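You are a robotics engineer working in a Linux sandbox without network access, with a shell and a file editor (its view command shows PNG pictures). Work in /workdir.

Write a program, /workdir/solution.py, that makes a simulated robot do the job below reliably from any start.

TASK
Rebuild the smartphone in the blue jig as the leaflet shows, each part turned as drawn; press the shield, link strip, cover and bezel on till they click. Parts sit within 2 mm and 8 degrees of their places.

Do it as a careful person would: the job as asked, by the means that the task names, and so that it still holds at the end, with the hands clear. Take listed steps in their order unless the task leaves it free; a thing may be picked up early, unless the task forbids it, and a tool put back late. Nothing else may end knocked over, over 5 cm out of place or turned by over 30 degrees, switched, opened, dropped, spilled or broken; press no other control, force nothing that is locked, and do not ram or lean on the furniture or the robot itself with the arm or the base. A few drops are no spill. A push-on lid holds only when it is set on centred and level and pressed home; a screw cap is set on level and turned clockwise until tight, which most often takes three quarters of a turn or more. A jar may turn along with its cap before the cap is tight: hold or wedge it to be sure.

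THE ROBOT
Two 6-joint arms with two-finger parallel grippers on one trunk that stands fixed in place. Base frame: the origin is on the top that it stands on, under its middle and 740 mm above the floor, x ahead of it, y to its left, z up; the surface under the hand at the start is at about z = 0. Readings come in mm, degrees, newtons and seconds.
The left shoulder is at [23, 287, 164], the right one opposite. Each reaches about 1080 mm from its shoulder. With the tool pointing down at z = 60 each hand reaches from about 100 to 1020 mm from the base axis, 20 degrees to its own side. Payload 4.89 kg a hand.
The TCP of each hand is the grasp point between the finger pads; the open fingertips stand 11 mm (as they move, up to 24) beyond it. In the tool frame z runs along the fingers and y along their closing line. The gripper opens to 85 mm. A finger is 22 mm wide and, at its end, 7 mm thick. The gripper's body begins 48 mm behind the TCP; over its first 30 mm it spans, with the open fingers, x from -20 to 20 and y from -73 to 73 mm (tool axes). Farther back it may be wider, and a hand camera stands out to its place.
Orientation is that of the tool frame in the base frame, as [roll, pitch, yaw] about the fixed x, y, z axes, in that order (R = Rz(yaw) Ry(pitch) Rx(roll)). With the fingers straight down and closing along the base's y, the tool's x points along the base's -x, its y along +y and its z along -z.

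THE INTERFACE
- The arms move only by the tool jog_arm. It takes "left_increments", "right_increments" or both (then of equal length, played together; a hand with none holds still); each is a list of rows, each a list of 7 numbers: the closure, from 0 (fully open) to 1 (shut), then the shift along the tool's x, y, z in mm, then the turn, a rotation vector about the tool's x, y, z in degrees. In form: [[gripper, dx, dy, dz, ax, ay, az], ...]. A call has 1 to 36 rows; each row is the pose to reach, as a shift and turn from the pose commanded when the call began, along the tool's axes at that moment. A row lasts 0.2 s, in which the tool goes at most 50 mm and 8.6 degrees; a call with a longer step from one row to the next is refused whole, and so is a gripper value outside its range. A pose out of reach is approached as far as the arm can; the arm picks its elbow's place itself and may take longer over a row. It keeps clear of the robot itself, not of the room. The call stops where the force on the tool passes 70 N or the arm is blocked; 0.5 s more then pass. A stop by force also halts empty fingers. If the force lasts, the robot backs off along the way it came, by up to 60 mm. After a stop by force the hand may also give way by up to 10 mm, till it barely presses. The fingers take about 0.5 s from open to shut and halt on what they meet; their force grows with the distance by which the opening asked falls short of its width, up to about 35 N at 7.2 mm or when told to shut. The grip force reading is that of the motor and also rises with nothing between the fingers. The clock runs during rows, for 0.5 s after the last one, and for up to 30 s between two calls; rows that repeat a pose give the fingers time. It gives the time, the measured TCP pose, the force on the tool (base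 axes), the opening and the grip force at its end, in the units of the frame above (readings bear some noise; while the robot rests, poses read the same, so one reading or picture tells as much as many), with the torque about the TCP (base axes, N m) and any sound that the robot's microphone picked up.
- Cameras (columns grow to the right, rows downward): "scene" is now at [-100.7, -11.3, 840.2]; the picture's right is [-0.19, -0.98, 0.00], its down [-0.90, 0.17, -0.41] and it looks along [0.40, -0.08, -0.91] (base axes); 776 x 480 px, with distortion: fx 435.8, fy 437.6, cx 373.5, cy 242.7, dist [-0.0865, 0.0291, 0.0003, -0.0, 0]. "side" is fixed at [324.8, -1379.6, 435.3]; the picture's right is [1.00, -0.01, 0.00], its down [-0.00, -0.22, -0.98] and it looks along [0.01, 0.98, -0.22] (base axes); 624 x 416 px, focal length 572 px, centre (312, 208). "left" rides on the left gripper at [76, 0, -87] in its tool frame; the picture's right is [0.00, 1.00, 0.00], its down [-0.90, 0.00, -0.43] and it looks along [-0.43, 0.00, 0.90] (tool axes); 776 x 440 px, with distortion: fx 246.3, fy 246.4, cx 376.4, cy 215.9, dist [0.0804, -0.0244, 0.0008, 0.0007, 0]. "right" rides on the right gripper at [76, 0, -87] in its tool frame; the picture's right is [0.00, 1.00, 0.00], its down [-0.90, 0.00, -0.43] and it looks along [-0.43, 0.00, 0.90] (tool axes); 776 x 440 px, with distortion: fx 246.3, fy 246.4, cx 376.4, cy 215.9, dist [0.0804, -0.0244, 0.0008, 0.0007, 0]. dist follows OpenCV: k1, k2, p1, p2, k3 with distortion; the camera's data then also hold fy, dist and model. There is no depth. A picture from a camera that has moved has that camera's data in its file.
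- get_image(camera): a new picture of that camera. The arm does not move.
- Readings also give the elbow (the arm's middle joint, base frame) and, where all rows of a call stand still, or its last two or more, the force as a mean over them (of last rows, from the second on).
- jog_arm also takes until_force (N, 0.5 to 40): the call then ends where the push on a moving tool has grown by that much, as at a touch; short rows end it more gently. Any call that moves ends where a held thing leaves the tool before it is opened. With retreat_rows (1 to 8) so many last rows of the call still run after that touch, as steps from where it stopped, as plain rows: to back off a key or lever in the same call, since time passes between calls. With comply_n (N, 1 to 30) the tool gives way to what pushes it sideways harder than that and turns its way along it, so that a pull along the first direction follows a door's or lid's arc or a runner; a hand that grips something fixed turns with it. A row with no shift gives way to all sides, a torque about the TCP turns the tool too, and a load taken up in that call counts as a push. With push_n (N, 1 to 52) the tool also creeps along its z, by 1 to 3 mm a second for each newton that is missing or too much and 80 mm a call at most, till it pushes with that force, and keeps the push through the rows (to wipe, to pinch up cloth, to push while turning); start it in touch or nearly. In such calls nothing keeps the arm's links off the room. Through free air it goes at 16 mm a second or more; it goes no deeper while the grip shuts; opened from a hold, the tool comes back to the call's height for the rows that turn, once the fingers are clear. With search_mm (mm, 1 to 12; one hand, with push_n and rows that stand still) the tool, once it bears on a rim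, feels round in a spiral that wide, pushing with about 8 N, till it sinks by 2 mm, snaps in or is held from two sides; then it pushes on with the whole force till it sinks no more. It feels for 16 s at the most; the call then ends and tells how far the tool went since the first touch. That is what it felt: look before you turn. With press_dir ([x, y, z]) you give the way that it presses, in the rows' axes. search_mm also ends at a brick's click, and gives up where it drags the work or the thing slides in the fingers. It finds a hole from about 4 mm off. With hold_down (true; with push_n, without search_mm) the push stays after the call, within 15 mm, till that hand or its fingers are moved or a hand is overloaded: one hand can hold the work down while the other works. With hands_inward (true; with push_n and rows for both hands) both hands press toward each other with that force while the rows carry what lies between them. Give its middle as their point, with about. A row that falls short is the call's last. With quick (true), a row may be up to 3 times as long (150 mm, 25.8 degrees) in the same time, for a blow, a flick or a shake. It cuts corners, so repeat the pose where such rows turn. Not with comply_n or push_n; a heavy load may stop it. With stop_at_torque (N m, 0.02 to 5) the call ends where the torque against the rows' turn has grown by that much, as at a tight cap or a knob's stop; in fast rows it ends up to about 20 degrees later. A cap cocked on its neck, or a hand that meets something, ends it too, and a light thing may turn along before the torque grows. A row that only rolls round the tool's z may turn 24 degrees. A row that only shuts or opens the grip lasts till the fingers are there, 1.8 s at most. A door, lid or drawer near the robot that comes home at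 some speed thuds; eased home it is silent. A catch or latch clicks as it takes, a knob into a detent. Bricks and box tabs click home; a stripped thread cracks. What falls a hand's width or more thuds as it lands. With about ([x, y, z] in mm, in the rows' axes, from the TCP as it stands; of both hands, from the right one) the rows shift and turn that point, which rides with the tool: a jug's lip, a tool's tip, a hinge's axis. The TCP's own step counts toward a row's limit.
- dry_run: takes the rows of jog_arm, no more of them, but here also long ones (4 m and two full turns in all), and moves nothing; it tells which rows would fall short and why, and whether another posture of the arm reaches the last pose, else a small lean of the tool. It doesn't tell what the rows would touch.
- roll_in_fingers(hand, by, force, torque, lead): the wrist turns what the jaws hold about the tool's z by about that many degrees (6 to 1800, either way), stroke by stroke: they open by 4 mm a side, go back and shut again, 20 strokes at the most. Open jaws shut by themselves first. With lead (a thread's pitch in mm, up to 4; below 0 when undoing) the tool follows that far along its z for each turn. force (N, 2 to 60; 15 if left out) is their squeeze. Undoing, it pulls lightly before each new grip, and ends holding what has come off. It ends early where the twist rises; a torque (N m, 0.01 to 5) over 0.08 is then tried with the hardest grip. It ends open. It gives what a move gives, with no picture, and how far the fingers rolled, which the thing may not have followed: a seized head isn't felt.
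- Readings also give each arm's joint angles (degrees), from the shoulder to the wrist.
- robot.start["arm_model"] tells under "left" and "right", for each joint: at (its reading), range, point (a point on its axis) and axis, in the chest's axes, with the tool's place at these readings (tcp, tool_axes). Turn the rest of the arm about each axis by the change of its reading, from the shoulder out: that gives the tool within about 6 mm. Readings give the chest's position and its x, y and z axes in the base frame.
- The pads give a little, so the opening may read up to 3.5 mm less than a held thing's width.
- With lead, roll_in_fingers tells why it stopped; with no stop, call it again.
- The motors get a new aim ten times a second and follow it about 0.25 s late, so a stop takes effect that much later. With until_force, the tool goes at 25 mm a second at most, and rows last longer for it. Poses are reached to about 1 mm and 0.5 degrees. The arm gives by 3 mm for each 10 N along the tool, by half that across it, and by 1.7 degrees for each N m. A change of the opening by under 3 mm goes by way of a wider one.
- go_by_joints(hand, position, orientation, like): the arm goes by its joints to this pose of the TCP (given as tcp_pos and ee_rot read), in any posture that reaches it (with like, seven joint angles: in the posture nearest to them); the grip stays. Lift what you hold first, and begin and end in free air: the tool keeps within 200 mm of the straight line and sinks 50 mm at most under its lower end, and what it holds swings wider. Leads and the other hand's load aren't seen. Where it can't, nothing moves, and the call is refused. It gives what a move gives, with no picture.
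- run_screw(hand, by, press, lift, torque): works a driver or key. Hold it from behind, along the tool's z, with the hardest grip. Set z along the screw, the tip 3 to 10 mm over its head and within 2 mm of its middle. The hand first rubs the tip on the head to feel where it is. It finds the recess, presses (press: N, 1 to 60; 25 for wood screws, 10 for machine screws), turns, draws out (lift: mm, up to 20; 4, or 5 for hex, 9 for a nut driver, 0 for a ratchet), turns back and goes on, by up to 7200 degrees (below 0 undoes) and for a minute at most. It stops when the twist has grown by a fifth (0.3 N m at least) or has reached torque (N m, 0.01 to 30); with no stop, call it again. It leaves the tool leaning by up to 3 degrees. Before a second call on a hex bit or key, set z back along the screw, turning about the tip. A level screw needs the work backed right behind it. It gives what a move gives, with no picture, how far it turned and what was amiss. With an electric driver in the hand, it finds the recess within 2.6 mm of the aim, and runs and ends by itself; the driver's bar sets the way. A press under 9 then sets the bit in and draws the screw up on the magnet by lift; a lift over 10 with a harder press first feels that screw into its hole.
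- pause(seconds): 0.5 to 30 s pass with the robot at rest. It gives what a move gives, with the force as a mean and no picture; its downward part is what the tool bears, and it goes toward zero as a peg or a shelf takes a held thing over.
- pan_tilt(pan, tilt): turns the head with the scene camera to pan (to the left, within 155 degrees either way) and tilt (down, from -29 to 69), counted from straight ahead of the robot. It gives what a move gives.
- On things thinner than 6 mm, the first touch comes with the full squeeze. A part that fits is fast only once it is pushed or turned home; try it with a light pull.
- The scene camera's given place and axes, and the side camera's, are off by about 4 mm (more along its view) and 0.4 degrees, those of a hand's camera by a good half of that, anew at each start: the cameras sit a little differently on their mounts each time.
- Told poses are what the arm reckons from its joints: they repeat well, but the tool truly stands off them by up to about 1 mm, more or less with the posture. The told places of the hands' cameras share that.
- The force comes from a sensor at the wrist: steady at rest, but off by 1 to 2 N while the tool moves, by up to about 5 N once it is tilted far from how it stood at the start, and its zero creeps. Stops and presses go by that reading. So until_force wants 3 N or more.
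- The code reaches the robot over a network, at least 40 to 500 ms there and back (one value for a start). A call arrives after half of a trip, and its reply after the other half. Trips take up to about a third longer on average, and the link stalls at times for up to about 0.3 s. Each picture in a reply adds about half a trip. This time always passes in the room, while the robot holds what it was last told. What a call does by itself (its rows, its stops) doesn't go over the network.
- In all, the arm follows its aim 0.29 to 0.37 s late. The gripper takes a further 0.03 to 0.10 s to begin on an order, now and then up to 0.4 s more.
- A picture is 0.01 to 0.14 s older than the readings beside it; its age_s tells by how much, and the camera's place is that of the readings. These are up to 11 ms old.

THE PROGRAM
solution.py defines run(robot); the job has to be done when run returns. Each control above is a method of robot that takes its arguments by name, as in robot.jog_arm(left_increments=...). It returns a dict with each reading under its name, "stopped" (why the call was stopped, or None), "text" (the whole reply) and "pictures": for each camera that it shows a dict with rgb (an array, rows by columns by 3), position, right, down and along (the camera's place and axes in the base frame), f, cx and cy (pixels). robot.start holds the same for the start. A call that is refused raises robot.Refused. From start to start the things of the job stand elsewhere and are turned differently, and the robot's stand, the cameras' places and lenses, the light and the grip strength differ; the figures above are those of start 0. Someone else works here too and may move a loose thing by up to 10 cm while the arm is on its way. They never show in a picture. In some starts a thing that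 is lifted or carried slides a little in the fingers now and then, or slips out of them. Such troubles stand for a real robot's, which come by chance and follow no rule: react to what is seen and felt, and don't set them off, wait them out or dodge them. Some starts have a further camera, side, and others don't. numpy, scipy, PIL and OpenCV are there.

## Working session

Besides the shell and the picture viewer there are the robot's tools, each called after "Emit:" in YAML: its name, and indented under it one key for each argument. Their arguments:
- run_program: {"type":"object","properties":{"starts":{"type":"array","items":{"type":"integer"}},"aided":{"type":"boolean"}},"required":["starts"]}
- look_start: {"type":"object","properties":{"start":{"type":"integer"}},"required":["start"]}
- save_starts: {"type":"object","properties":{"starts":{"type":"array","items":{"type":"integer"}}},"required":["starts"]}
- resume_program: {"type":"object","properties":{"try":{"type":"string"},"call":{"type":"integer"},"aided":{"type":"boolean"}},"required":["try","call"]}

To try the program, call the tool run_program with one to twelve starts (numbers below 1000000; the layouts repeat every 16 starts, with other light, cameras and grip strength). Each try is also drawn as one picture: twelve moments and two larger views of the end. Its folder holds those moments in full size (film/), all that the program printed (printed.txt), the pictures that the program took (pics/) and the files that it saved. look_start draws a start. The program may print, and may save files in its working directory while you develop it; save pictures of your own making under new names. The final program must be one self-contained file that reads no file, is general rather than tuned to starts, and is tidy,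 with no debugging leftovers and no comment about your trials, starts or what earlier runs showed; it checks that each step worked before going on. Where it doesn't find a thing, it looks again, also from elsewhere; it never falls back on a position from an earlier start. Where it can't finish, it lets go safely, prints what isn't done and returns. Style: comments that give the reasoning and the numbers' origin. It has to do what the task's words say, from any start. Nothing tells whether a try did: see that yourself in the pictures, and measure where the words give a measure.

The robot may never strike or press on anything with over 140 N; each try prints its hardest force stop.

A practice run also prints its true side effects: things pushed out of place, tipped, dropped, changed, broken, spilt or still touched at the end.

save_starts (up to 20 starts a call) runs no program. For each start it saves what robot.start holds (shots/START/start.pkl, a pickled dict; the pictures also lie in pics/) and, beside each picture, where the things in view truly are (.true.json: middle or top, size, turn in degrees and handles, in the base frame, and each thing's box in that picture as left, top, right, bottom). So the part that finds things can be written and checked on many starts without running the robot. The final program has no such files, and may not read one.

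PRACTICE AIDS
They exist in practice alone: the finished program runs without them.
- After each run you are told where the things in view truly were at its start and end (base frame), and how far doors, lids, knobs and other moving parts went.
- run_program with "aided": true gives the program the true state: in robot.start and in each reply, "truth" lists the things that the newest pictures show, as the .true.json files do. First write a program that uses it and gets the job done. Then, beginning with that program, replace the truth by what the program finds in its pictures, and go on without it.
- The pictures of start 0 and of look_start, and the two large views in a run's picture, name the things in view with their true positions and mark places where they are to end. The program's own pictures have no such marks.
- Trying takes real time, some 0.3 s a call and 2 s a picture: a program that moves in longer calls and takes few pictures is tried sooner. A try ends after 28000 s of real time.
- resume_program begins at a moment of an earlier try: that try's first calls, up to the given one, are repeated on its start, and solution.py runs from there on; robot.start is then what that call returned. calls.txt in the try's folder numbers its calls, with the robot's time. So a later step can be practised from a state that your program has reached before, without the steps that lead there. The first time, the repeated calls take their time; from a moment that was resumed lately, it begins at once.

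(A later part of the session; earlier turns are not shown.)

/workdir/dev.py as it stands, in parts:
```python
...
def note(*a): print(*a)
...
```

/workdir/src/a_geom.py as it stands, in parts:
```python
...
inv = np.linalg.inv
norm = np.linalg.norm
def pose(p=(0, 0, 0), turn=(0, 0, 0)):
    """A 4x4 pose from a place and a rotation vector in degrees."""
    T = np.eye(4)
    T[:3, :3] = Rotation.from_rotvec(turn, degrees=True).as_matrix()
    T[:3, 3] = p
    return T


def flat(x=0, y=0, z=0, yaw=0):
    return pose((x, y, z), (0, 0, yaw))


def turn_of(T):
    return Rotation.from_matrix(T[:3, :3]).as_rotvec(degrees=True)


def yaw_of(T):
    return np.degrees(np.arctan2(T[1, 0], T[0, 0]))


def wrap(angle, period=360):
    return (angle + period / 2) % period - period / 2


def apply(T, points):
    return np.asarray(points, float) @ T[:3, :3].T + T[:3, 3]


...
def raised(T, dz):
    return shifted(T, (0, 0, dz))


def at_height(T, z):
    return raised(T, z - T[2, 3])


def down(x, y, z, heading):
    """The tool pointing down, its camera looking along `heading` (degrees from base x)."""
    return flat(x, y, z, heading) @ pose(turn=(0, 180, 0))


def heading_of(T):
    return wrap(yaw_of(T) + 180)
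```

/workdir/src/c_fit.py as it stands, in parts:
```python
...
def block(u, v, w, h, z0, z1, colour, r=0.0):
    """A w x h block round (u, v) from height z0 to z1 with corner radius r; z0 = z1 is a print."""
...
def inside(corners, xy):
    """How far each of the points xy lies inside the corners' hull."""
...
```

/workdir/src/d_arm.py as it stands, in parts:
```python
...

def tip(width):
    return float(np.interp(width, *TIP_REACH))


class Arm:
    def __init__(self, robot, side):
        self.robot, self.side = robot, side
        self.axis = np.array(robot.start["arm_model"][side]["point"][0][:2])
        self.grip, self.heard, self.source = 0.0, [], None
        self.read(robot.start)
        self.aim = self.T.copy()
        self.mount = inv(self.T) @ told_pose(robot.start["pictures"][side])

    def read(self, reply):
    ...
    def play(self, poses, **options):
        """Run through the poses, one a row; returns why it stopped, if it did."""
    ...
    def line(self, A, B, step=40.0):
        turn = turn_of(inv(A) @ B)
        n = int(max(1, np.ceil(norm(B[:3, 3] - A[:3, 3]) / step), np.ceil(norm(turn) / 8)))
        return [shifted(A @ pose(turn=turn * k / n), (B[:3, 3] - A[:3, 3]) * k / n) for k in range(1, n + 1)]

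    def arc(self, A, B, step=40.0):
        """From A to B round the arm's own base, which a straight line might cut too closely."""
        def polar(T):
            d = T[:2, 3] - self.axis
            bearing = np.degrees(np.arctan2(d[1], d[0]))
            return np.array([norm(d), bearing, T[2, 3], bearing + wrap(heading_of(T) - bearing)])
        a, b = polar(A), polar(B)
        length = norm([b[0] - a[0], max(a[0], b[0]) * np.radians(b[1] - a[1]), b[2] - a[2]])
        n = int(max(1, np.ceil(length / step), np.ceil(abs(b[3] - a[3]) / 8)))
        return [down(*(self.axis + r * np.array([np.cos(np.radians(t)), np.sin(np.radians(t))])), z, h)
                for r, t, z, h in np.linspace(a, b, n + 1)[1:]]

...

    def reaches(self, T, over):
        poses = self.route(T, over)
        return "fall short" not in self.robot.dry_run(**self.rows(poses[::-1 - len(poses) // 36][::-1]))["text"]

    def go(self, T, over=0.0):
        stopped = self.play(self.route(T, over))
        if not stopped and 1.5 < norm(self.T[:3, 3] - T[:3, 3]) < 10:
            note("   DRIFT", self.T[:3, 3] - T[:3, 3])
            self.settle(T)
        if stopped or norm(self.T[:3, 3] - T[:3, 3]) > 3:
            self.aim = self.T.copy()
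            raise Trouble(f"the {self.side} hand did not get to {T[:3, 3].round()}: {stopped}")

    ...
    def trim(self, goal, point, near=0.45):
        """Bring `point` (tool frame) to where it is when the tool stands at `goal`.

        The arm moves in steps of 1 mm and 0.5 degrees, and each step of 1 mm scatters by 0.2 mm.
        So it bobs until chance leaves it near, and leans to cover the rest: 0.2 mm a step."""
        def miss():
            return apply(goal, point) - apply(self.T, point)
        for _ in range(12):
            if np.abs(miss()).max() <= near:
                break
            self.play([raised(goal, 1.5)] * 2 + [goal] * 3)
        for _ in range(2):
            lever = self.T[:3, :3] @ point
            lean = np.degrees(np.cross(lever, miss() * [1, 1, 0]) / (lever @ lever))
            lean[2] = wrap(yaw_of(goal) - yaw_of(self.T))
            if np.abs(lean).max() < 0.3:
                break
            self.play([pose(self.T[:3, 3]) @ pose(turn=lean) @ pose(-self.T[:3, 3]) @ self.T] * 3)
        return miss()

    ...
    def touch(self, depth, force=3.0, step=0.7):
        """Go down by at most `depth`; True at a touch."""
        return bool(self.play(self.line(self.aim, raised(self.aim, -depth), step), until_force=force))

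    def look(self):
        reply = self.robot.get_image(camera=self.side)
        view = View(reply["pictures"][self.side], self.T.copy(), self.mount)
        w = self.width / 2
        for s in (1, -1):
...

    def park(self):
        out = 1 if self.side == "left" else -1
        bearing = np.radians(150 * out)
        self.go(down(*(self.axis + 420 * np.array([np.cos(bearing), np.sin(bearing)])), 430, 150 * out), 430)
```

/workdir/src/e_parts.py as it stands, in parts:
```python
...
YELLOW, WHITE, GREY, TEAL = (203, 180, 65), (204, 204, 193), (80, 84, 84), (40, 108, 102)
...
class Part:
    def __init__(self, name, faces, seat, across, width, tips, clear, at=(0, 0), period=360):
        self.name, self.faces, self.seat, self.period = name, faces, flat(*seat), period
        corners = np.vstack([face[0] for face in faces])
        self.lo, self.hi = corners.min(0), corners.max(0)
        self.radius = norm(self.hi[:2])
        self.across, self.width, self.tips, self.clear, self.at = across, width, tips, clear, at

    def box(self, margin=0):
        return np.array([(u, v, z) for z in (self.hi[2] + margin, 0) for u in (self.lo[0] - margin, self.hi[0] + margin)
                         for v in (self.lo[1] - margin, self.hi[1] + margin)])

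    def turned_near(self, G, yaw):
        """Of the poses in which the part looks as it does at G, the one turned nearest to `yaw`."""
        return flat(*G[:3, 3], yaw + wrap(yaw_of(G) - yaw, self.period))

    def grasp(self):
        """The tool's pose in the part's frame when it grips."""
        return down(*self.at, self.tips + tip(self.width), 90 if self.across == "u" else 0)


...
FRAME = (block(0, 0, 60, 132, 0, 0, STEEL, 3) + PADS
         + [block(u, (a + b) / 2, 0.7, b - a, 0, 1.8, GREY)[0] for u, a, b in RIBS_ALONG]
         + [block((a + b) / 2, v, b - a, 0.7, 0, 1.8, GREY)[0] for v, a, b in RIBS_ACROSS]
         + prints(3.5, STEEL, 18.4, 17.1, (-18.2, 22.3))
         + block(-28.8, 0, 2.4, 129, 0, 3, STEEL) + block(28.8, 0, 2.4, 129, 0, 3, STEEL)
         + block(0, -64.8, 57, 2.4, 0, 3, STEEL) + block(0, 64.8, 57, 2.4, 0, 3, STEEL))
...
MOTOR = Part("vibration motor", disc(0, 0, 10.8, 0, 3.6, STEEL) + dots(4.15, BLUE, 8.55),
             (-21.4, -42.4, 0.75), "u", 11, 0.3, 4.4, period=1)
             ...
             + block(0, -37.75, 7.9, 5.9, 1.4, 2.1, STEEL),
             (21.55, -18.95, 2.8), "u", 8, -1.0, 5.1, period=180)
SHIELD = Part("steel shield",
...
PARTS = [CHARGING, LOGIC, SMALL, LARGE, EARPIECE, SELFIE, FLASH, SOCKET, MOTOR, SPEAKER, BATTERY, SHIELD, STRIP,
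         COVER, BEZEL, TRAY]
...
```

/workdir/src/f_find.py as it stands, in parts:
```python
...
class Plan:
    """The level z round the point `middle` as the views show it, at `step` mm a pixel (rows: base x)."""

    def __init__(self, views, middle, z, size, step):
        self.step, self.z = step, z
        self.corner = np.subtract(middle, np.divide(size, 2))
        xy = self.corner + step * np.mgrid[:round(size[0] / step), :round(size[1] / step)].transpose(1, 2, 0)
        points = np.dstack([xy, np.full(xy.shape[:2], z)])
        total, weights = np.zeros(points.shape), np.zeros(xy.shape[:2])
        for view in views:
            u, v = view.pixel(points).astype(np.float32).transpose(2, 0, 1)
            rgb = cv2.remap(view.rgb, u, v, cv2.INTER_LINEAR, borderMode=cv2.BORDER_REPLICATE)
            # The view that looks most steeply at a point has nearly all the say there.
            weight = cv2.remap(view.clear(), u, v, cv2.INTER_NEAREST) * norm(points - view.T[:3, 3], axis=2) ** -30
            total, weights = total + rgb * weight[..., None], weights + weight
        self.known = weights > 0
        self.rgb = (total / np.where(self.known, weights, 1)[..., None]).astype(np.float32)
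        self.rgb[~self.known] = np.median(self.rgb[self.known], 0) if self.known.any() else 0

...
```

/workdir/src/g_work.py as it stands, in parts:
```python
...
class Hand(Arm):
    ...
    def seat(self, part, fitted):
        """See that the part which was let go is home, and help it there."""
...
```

```bash
cd /workdir && python3 - <<'E'
import re
p='src/d_arm.py'; s=open(p).read()
a=s.index("    def arc(self"); b=s.index("    def reaches(")
s=s[:a]+'''    def swing(self, A, B, step=40.0):
        """From A to B. The wrist turns the way that keeps it within half a turn of the arm's own
        direction, and a long swing goes round the arm's base, which a straight line would cut."""
        def polar(T):
            d = T[:2, 3] - self.axis
            bearing = np.degrees(np.arctan2(d[1], d[0]))
            lean = turn_of(inv(down(0, 0, 0, heading_of(T))) @ T)
            return np.array([norm(d), bearing, T[2, 3], bearing + wrap(heading_of(T) - bearing), *lean])
        a, b = polar(A), polar(B)
        length = norm([b[0] - a[0], max(a[0], b[0]) * np.radians(b[1] - a[1]), b[2] - a[2]])
        n = int(max(1, np.ceil(length / step), np.ceil((abs(b[3] - a[3]) + norm(b[4:] - a[4:])) / 8)))
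        poses = []
        for k in range(1, n + 1):
            r, bearing, z, heading, *lean = a + (b - a) * k / n
            xy = self.round_base(r, bearing) if abs(b[1] - a[1]) > 75 else A[:2, 3] + (B - A)[:2, 3] * k / n
            poses.append(down(*xy, z, heading) @ pose(turn=lean))
        return poses

    def round_base(self, r, bearing):
        return self.axis + r * np.array([np.cos(np.radians(bearing)), np.sin(np.radians(bearing))])

    def route(self, T, over):
        """Up to the height `over`, across, and down to T."""
        A, B = at_height(self.aim, max(over, self.aim[2, 3])), at_height(T, max(over, T[2, 3]))
        poses = self.line(self.aim, A) if A[2, 3] > self.aim[2, 3] + 0.5 else []
        poses += self.swing(A, B)
        return poses + self.line(poses[-1], T) + [T] * 2

'''+s[b:]
s=s.replace('''    def go(self, T, over=0.0):
        stopped = self.play(self.route(T, over))
''','''    def go(self, T, over=0.0):
        self.follow(self.route(T, over))

    def follow(self, poses):
        """Run through the poses in free air, and see that the tool got to the last."""
        T, stopped = poses[-1], self.play(poses)
''')
s=s.replace('''            lean[2] = wrap(yaw_of(goal) - yaw_of(self.T))
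''','''            lean = np.clip(lean, -1.5, 1.5)
            lean[2] = wrap(yaw_of(goal) - yaw_of(self.T))
''')
s=s.replace('''        """Go down by at most `depth`; True at a touch."""
        return bool(self.play(self.line(self.aim, raised(self.aim, -depth), step), until_force=force))
''','''        """Go down by at most `depth`; True at a touch."""
        return self.creep(raised(self.aim, -depth), force, step)

    def creep(self, T, force, step):
        """Go straight to T unless something is felt on the way; True if it is."""
        return bool(self.play(self.line(self.aim, T, step), until_force=force))
''')
a=s.index("    def park(self")
s=s[:a]+'''    def stand(self, bearing, over):
        """Go high up to the given bearing from the arm's base, counted outward from straight ahead."""
        bearing *= 1 if self.side == "left" else -1
        self.go(down(*self.round_base(420, bearing), HIGH, bearing), over)

    def withdraw(self):
        """Up to over the jig, which keeps the arm in front of the leaflet and well within its reach."""
        self.stand(-55, min(self.aim[2, 3] + 90, HIGH))

    def park(self):
        self.stand(150, HIGH)
'''
s=s.replace('''def tip(width):''','''HIGH = 430  # well over the leaflet, the tallest thing on the table (265)


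def tip(width):''')
open(p,'w').write(s)

p='src/f_find.py'; s=open(p).read()
s=s.replace("def __init__(self, views, middle, z, size, step):","def __init__(self, views, middle, z, size, step, choosy=30):")
s=s.replace("axis=2) ** -30","axis=2) ** -float(choosy)")
s+='''

def changes(before, after, middle, z, size, known):
    """Where two views from one place differ, outside the body `known`: the middles, biggest change first."""
    a, b = (Plan([view], middle, z, size, 1) for view in (before, after))
    both = a.known & b.known
    gain = a.rgb[both].mean(0) / b.rgb[both].mean(0)
    change = norm(cv2.GaussianBlur((a.rgb - gain * b.rgb) * both[..., None], (0, 0), 2), axis=2)
    eye = before.T[:3, 3]
    shade = eye + (known - eye) * (z - eye[2]) / (known[:, 2:] - eye[2])
    cv2.fillConvexPoly(change, cv2.convexHull((shade[:, :2] - a.corner)[:, ::-1].astype(np.int32)), 0)
    level = max(4 * np.median(change[both]), 0.25 * change.max())
    mask = cv2.morphologyEx((change > level).astype(np.uint8), cv2.MORPH_CLOSE, np.ones((9, 9), np.uint8))
    count, labels, _, middles = cv2.connectedComponentsWithStats(mask)
    sums = np.bincount(labels.ravel(), change.ravel() ** 2)
    order = [k for k in np.argsort(-sums) if k > 0][:3]
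    note(" changes", round(float(np.median(change[both])), 1), round(float(change.max()), 1), [((a.corner + middles[k][::-1]).round().tolist(), round(sums[k])) for k in order])
    return [flat(*(a.corner + middles[k][::-1]), z) for k in order if sums[k] > 0.1 * sums[order[0]]]
'''
open(p,'w').write(s)
E
cat > tmp/clear.py <<'E'
from dev import *
def heights(bodies, pts, margin):
    z=np.full(len(pts),-23.)
    for b in bodies:
        z=np.maximum(z,np.where(inside(b[:,:2],pts[:,:2])>-margin,b[:,2].max(),-99))
    return z
for i,p in enumerate(PARTS[:-1]):
    B=[f[0] for f in FRAME]+[apply(q.seat,f[0]) for q in PARTS[:i] for f in q.faces]
    pts=np.array([(x,s*(p.width/2+y),tip(p.width)) for x in np.linspace(-11,11,12) for y in np.linspace(0,8.5,6) for s in (1,-1)])
    P=apply(p.seat@p.grasp(),pts)
    print(p.name,p.clear,[round(heights(B,P,m).max(),2) for m in (0,0.5,1)], (p.hi-p.lo)[:2], p.width, p.faces[0][0][:,2].max())
E
PYTHONPATH=. python3 tmp/clear.py
```

```text
Traceback (most recent call last):
  File "/workdir/tmp/clear.py", line 1, in <module>
    from dev import *
  File "/workdir/dev.py", line 2, in <module>
    for f in sorted(glob.glob('/workdir/src/[a-y]_*.py')): exec(compile(open(f).read(), f, 'exec'))
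                                                           ~~~~^^^^^^^^^^^^^^^^^^^^^^^^^^^^^^^^^^^^
  File "/workdir/src/a_geom.py", line 3, in <module>
    import cv2
ModuleNotFoundError: No module named 'cv2'
```

```bash
cd /workdir && echo $PYTHONPATH; PYTHONPATH=$PYTHONPATH:. python3 tmp/clear.py
```

```text
charging board 3.9 [np.float64(3.0), np.float64(3.0), np.float64(3.0)] [40.5 12. ] 12.4 2.0
logic board 3.3 [np.float64(1.8), np.float64(1.8), np.float64(1.8)] [34.3 36. ] 35.8 1.9
small camera 4.4 [np.float64(4.35), np.float64(4.35), np.float64(4.35)] [13. 13.] 13 3.9
large camera 4.4 [np.float64(3.0), np.float64(3.0), np.float64(4.85)] [14.8 14.8] 15 3.9
earpiece 4.4 [np.float64(3.8), np.float64(3.8), np.float64(3.8)] [19.8  9.7] 10 4.2
selfie camera 4.5 [np.float64(4.6), np.float64(4.75), np.float64(4.85)] [11. 11.] 11 3.8
flash 4.7 [np.float64(5.0), np.float64(5.0), np.float64(5.0)] [11. 11.] 11 3.85
headphone socket 4.4 [np.float64(3.0), np.float64(3.0), np.float64(3.0)] [11.  12.4] 11 4.1
vibration motor 4.4 [np.float64(4.75), np.float64(4.75), np.float64(5.15)] [10.8 10.8] 11 3.6
loudspeaker 4.4 [np.float64(4.25), np.float64(4.25), np.float64(4.25)] [29.7 11.6] 11.7 4.3
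battery 4.4 [np.float64(3.0), np.float64(3.0), np.float64(3.0)] [42.7 46.4] 43 4.2
steel shield 4.2 [np.float64(4.85), np.float64(4.85), np.float64(6.15)] [22. 18.] 22 2.3
link strip 5.1 [np.float64(4.9), np.float64(4.9), np.float64(4.9)] [ 8.1 81.4] 8 2.0
back cover 5.2 [np.float64(3.0), np.float64(3.0), np.float64(3.0)] [ 59.7 131.8] 60 3.6
camera bezel 8.5 [np.float64(7.05), np.float64(7.05), np.float64(7.05)] [29.8 32.4] 30 3.4
```

```bash
cd /workdir && python3 - <<'E'
import re
p='src/e_parts.py'; s=open(p).read()
s=s.replace("def __init__(self, name, faces, seat, across, width, tips, clear, at=(0, 0), period=360):","def __init__(self, name, faces, seat, across, width, tips, at=(0, 0), period=360):")
s=s.replace("self.across, self.width, self.tips, self.clear, self.at = across, width, tips, clear, at","self.across, self.width, self.tips, self.at = across, width, tips, at\n        self.shoulder = faces[0][0][:, 2].max()")
s,n=re.subn(r'("[uv]", [\d.]+, -?[\d.]+), [\d.]+', r'\1', s); print(n)
s=s.replace('(21.55, -18.95, 2.8), "u", 8, -1.0','(21.55, -18.95, 2.8), "u", 8, -2.5')
s=s.replace('''        return flat(*G[:3, 3], yaw + wrap(yaw_of(G) - yaw, self.period))
''','''        return G @ flat(yaw=yaw + wrap(yaw_of(G) - yaw, self.period) - yaw_of(G))

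    def bodies(self, G):
        return [apply(G, corners) for corners, _ in self.faces]

    def errors(self, off):
        """How far each corner is moved by `off`; the first four are the upper ones."""
        return apply(off, self.box()) - self.box()
''')
open(p,'w').write(s)
E
cat > src/f_grip.py <<'E'


# Heights from the frame's floor.
TABLE, MAT_TOP, PLATE, POST, RIM = -23, -18, -17, -9.5, 3.5


def slab(T, w, h, z):
    return apply(T, block(0, 0, w, h, z, z, GREY)[0][0])


def jig_bodies(F):
    """The jig's base plate, the frame on its pedestal, and the four corner stops."""
    stops = [slab(F @ flat(u, v), 21, 21, RIM) for u in (-26.5, 26.5) for v in (-62.5, 62.5)]
    return [slab(F, 3000, 3000, TABLE), slab(F, 96, 160, PLATE), slab(F, 60, 132, RIM)] + stops


def headroom(bodies, points, margin):
    """How high each of the points is over the bodies, each widened by `margin`."""
    ground, xy = np.full(points.shape[:-1], -np.inf).ravel(), points.reshape(-1, 3)[:, :2]
    lo, hi = xy.min(0) - margin, xy.max(0) + margin
    for body in bodies:
        if (body[:, :2].max(0) > lo).all() and (body[:, :2].min(0) < hi).all():
            under = inside(body[:, :2], xy) > -margin
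            ground[under] = np.maximum(ground[under], body[:, 2].max())
    return points[..., 2] - ground.reshape(points.shape[:-1])


def finger_points(width, gap):
    """Points on the fingers' ends and backs while they close from `gap` a side to `width`."""
    section = [(y, 0) for y in np.linspace(0.5, gap + 7, 5)] + [(gap + 7 + h / 3, h) for h in (7, 14, 21)]
    return np.array([(x, s * (width / 2 + y), tip(width) - h) for x in np.linspace(-11, 11, 9) for y, h in section
                     for s in (1, -1)])


class Grip:
    """A way to hold a part: the part's pose in the tool's frame, and the opening."""

    def __init__(self, held, width, usual=True):
        self.held, self.width, self.usual = held, width, usual


def ways_to_grip(part, G, bodies):
    """The grips for a part that lies anywhere at G, with their merits.

    A grip is the better the more of the part's side the fingers cover without meeting anything,
    and the less it differs from the part's usual one."""
    ways, usual = [], part.grasp()
    lowest = apply(G, part.box())[:, 2].min()
    for turn in range(0, 360, 30 if part is MOTOR else 90):
        S = usual @ flat(yaw=turn)
        length, across = np.abs(S[:2, :2].T) @ (part.hi - part.lo)[:2] if part is not MOTOR else (part.width,) * 2
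        width = across if turn % 180 else part.width
        if turn % 180:
            S[:2, 3] = 0
        if width > 78:
            continue
        slides = np.arange(-(length // 4) - 3, length // 4 + 4) * 2
        slope = np.degrees(np.arcsin((G @ S)[2, 0]))
        for lean in {0, round(slope)} if abs(slope) > 8 else {0}:
            tools = np.array([at_height(S @ pose((x, 0, 0)), 0) @ pose(turn=(0, lean, 0)) @ pose((0, 0, -tip(width)))
                              for x in slides])
            points = np.array([apply(G @ T, finger_points(width, 3)) for T in tools])
            room = np.mean([headroom(bodies, points, margin).min(1) for margin in (-0.5, 1.5)], 0)
            room = np.minimum(room, points[..., 2].min(1) - lowest + 3 * (lowest > bodies[0][0, 2] + 10))
            for x, T, spare in zip(slides, tools, room):
                tips = max(-spare, min(part.tips, 0))
                grip = Grip(inv(raised(T, tips)), width, turn == 0 and x == 0 and lean == 0)
                off_middle = abs(inv(T)[0, 3])
                if off_middle < length / 2 + 7.5:
                    merit = min(part.shoulder - tips, 3) - 0.05 * abs(x) - 0.01 * abs(lean) - 0.2 * (turn > 0)
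                    ways.append((merit, (turn % 180, round(x / 6) * (1 if turn < 180 else -1)), grip))
    return sorted(ways, key=lambda way: -way[0])
E
git -C /workdir status 2>/dev/null | head -1; sed -n 1,40p src/e_parts.py | tail -28
```

```text
16
def dots(z, colour, d, *places):
    return [face for u, v in places or [(0, 0)] for face in disc(u, v, d, z, z, colour)]


class Part:
    def __init__(self, name, faces, seat, across, width, tips, at=(0, 0), period=360):
        self.name, self.faces, self.seat, self.period = name, faces, flat(*seat), period
        corners = np.vstack([face[0] for face in faces])
        self.lo, self.hi = corners.min(0), corners.max(0)
        self.radius = norm(self.hi[:2])
        self.across, self.width, self.tips, self.at = across, width, tips, at
        self.shoulder = faces[0][0][:, 2].max()

    def box(self, margin=0):
        return np.array([(u, v, z) for z in (self.hi[2] + margin, 0) for u in (self.lo[0] - margin, self.hi[0] + margin)
                         for v in (self.lo[1] - margin, self.hi[1] + margin)])

    def turned_near(self, G, yaw):
        """Of the poses in which the part looks as it does at G, the one turned nearest to `yaw`."""
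        return G @ flat(yaw=yaw + wrap(yaw_of(G) - yaw, self.period) - yaw_of(G))

    def bodies(self, G):
        return [apply(G, corners) for corners, _ in self.faces]

    def errors(self, off):
        """How far each corner is moved by `off`; the first four are the upper ones."""
        return apply(off, self.box()) - self.box()
```

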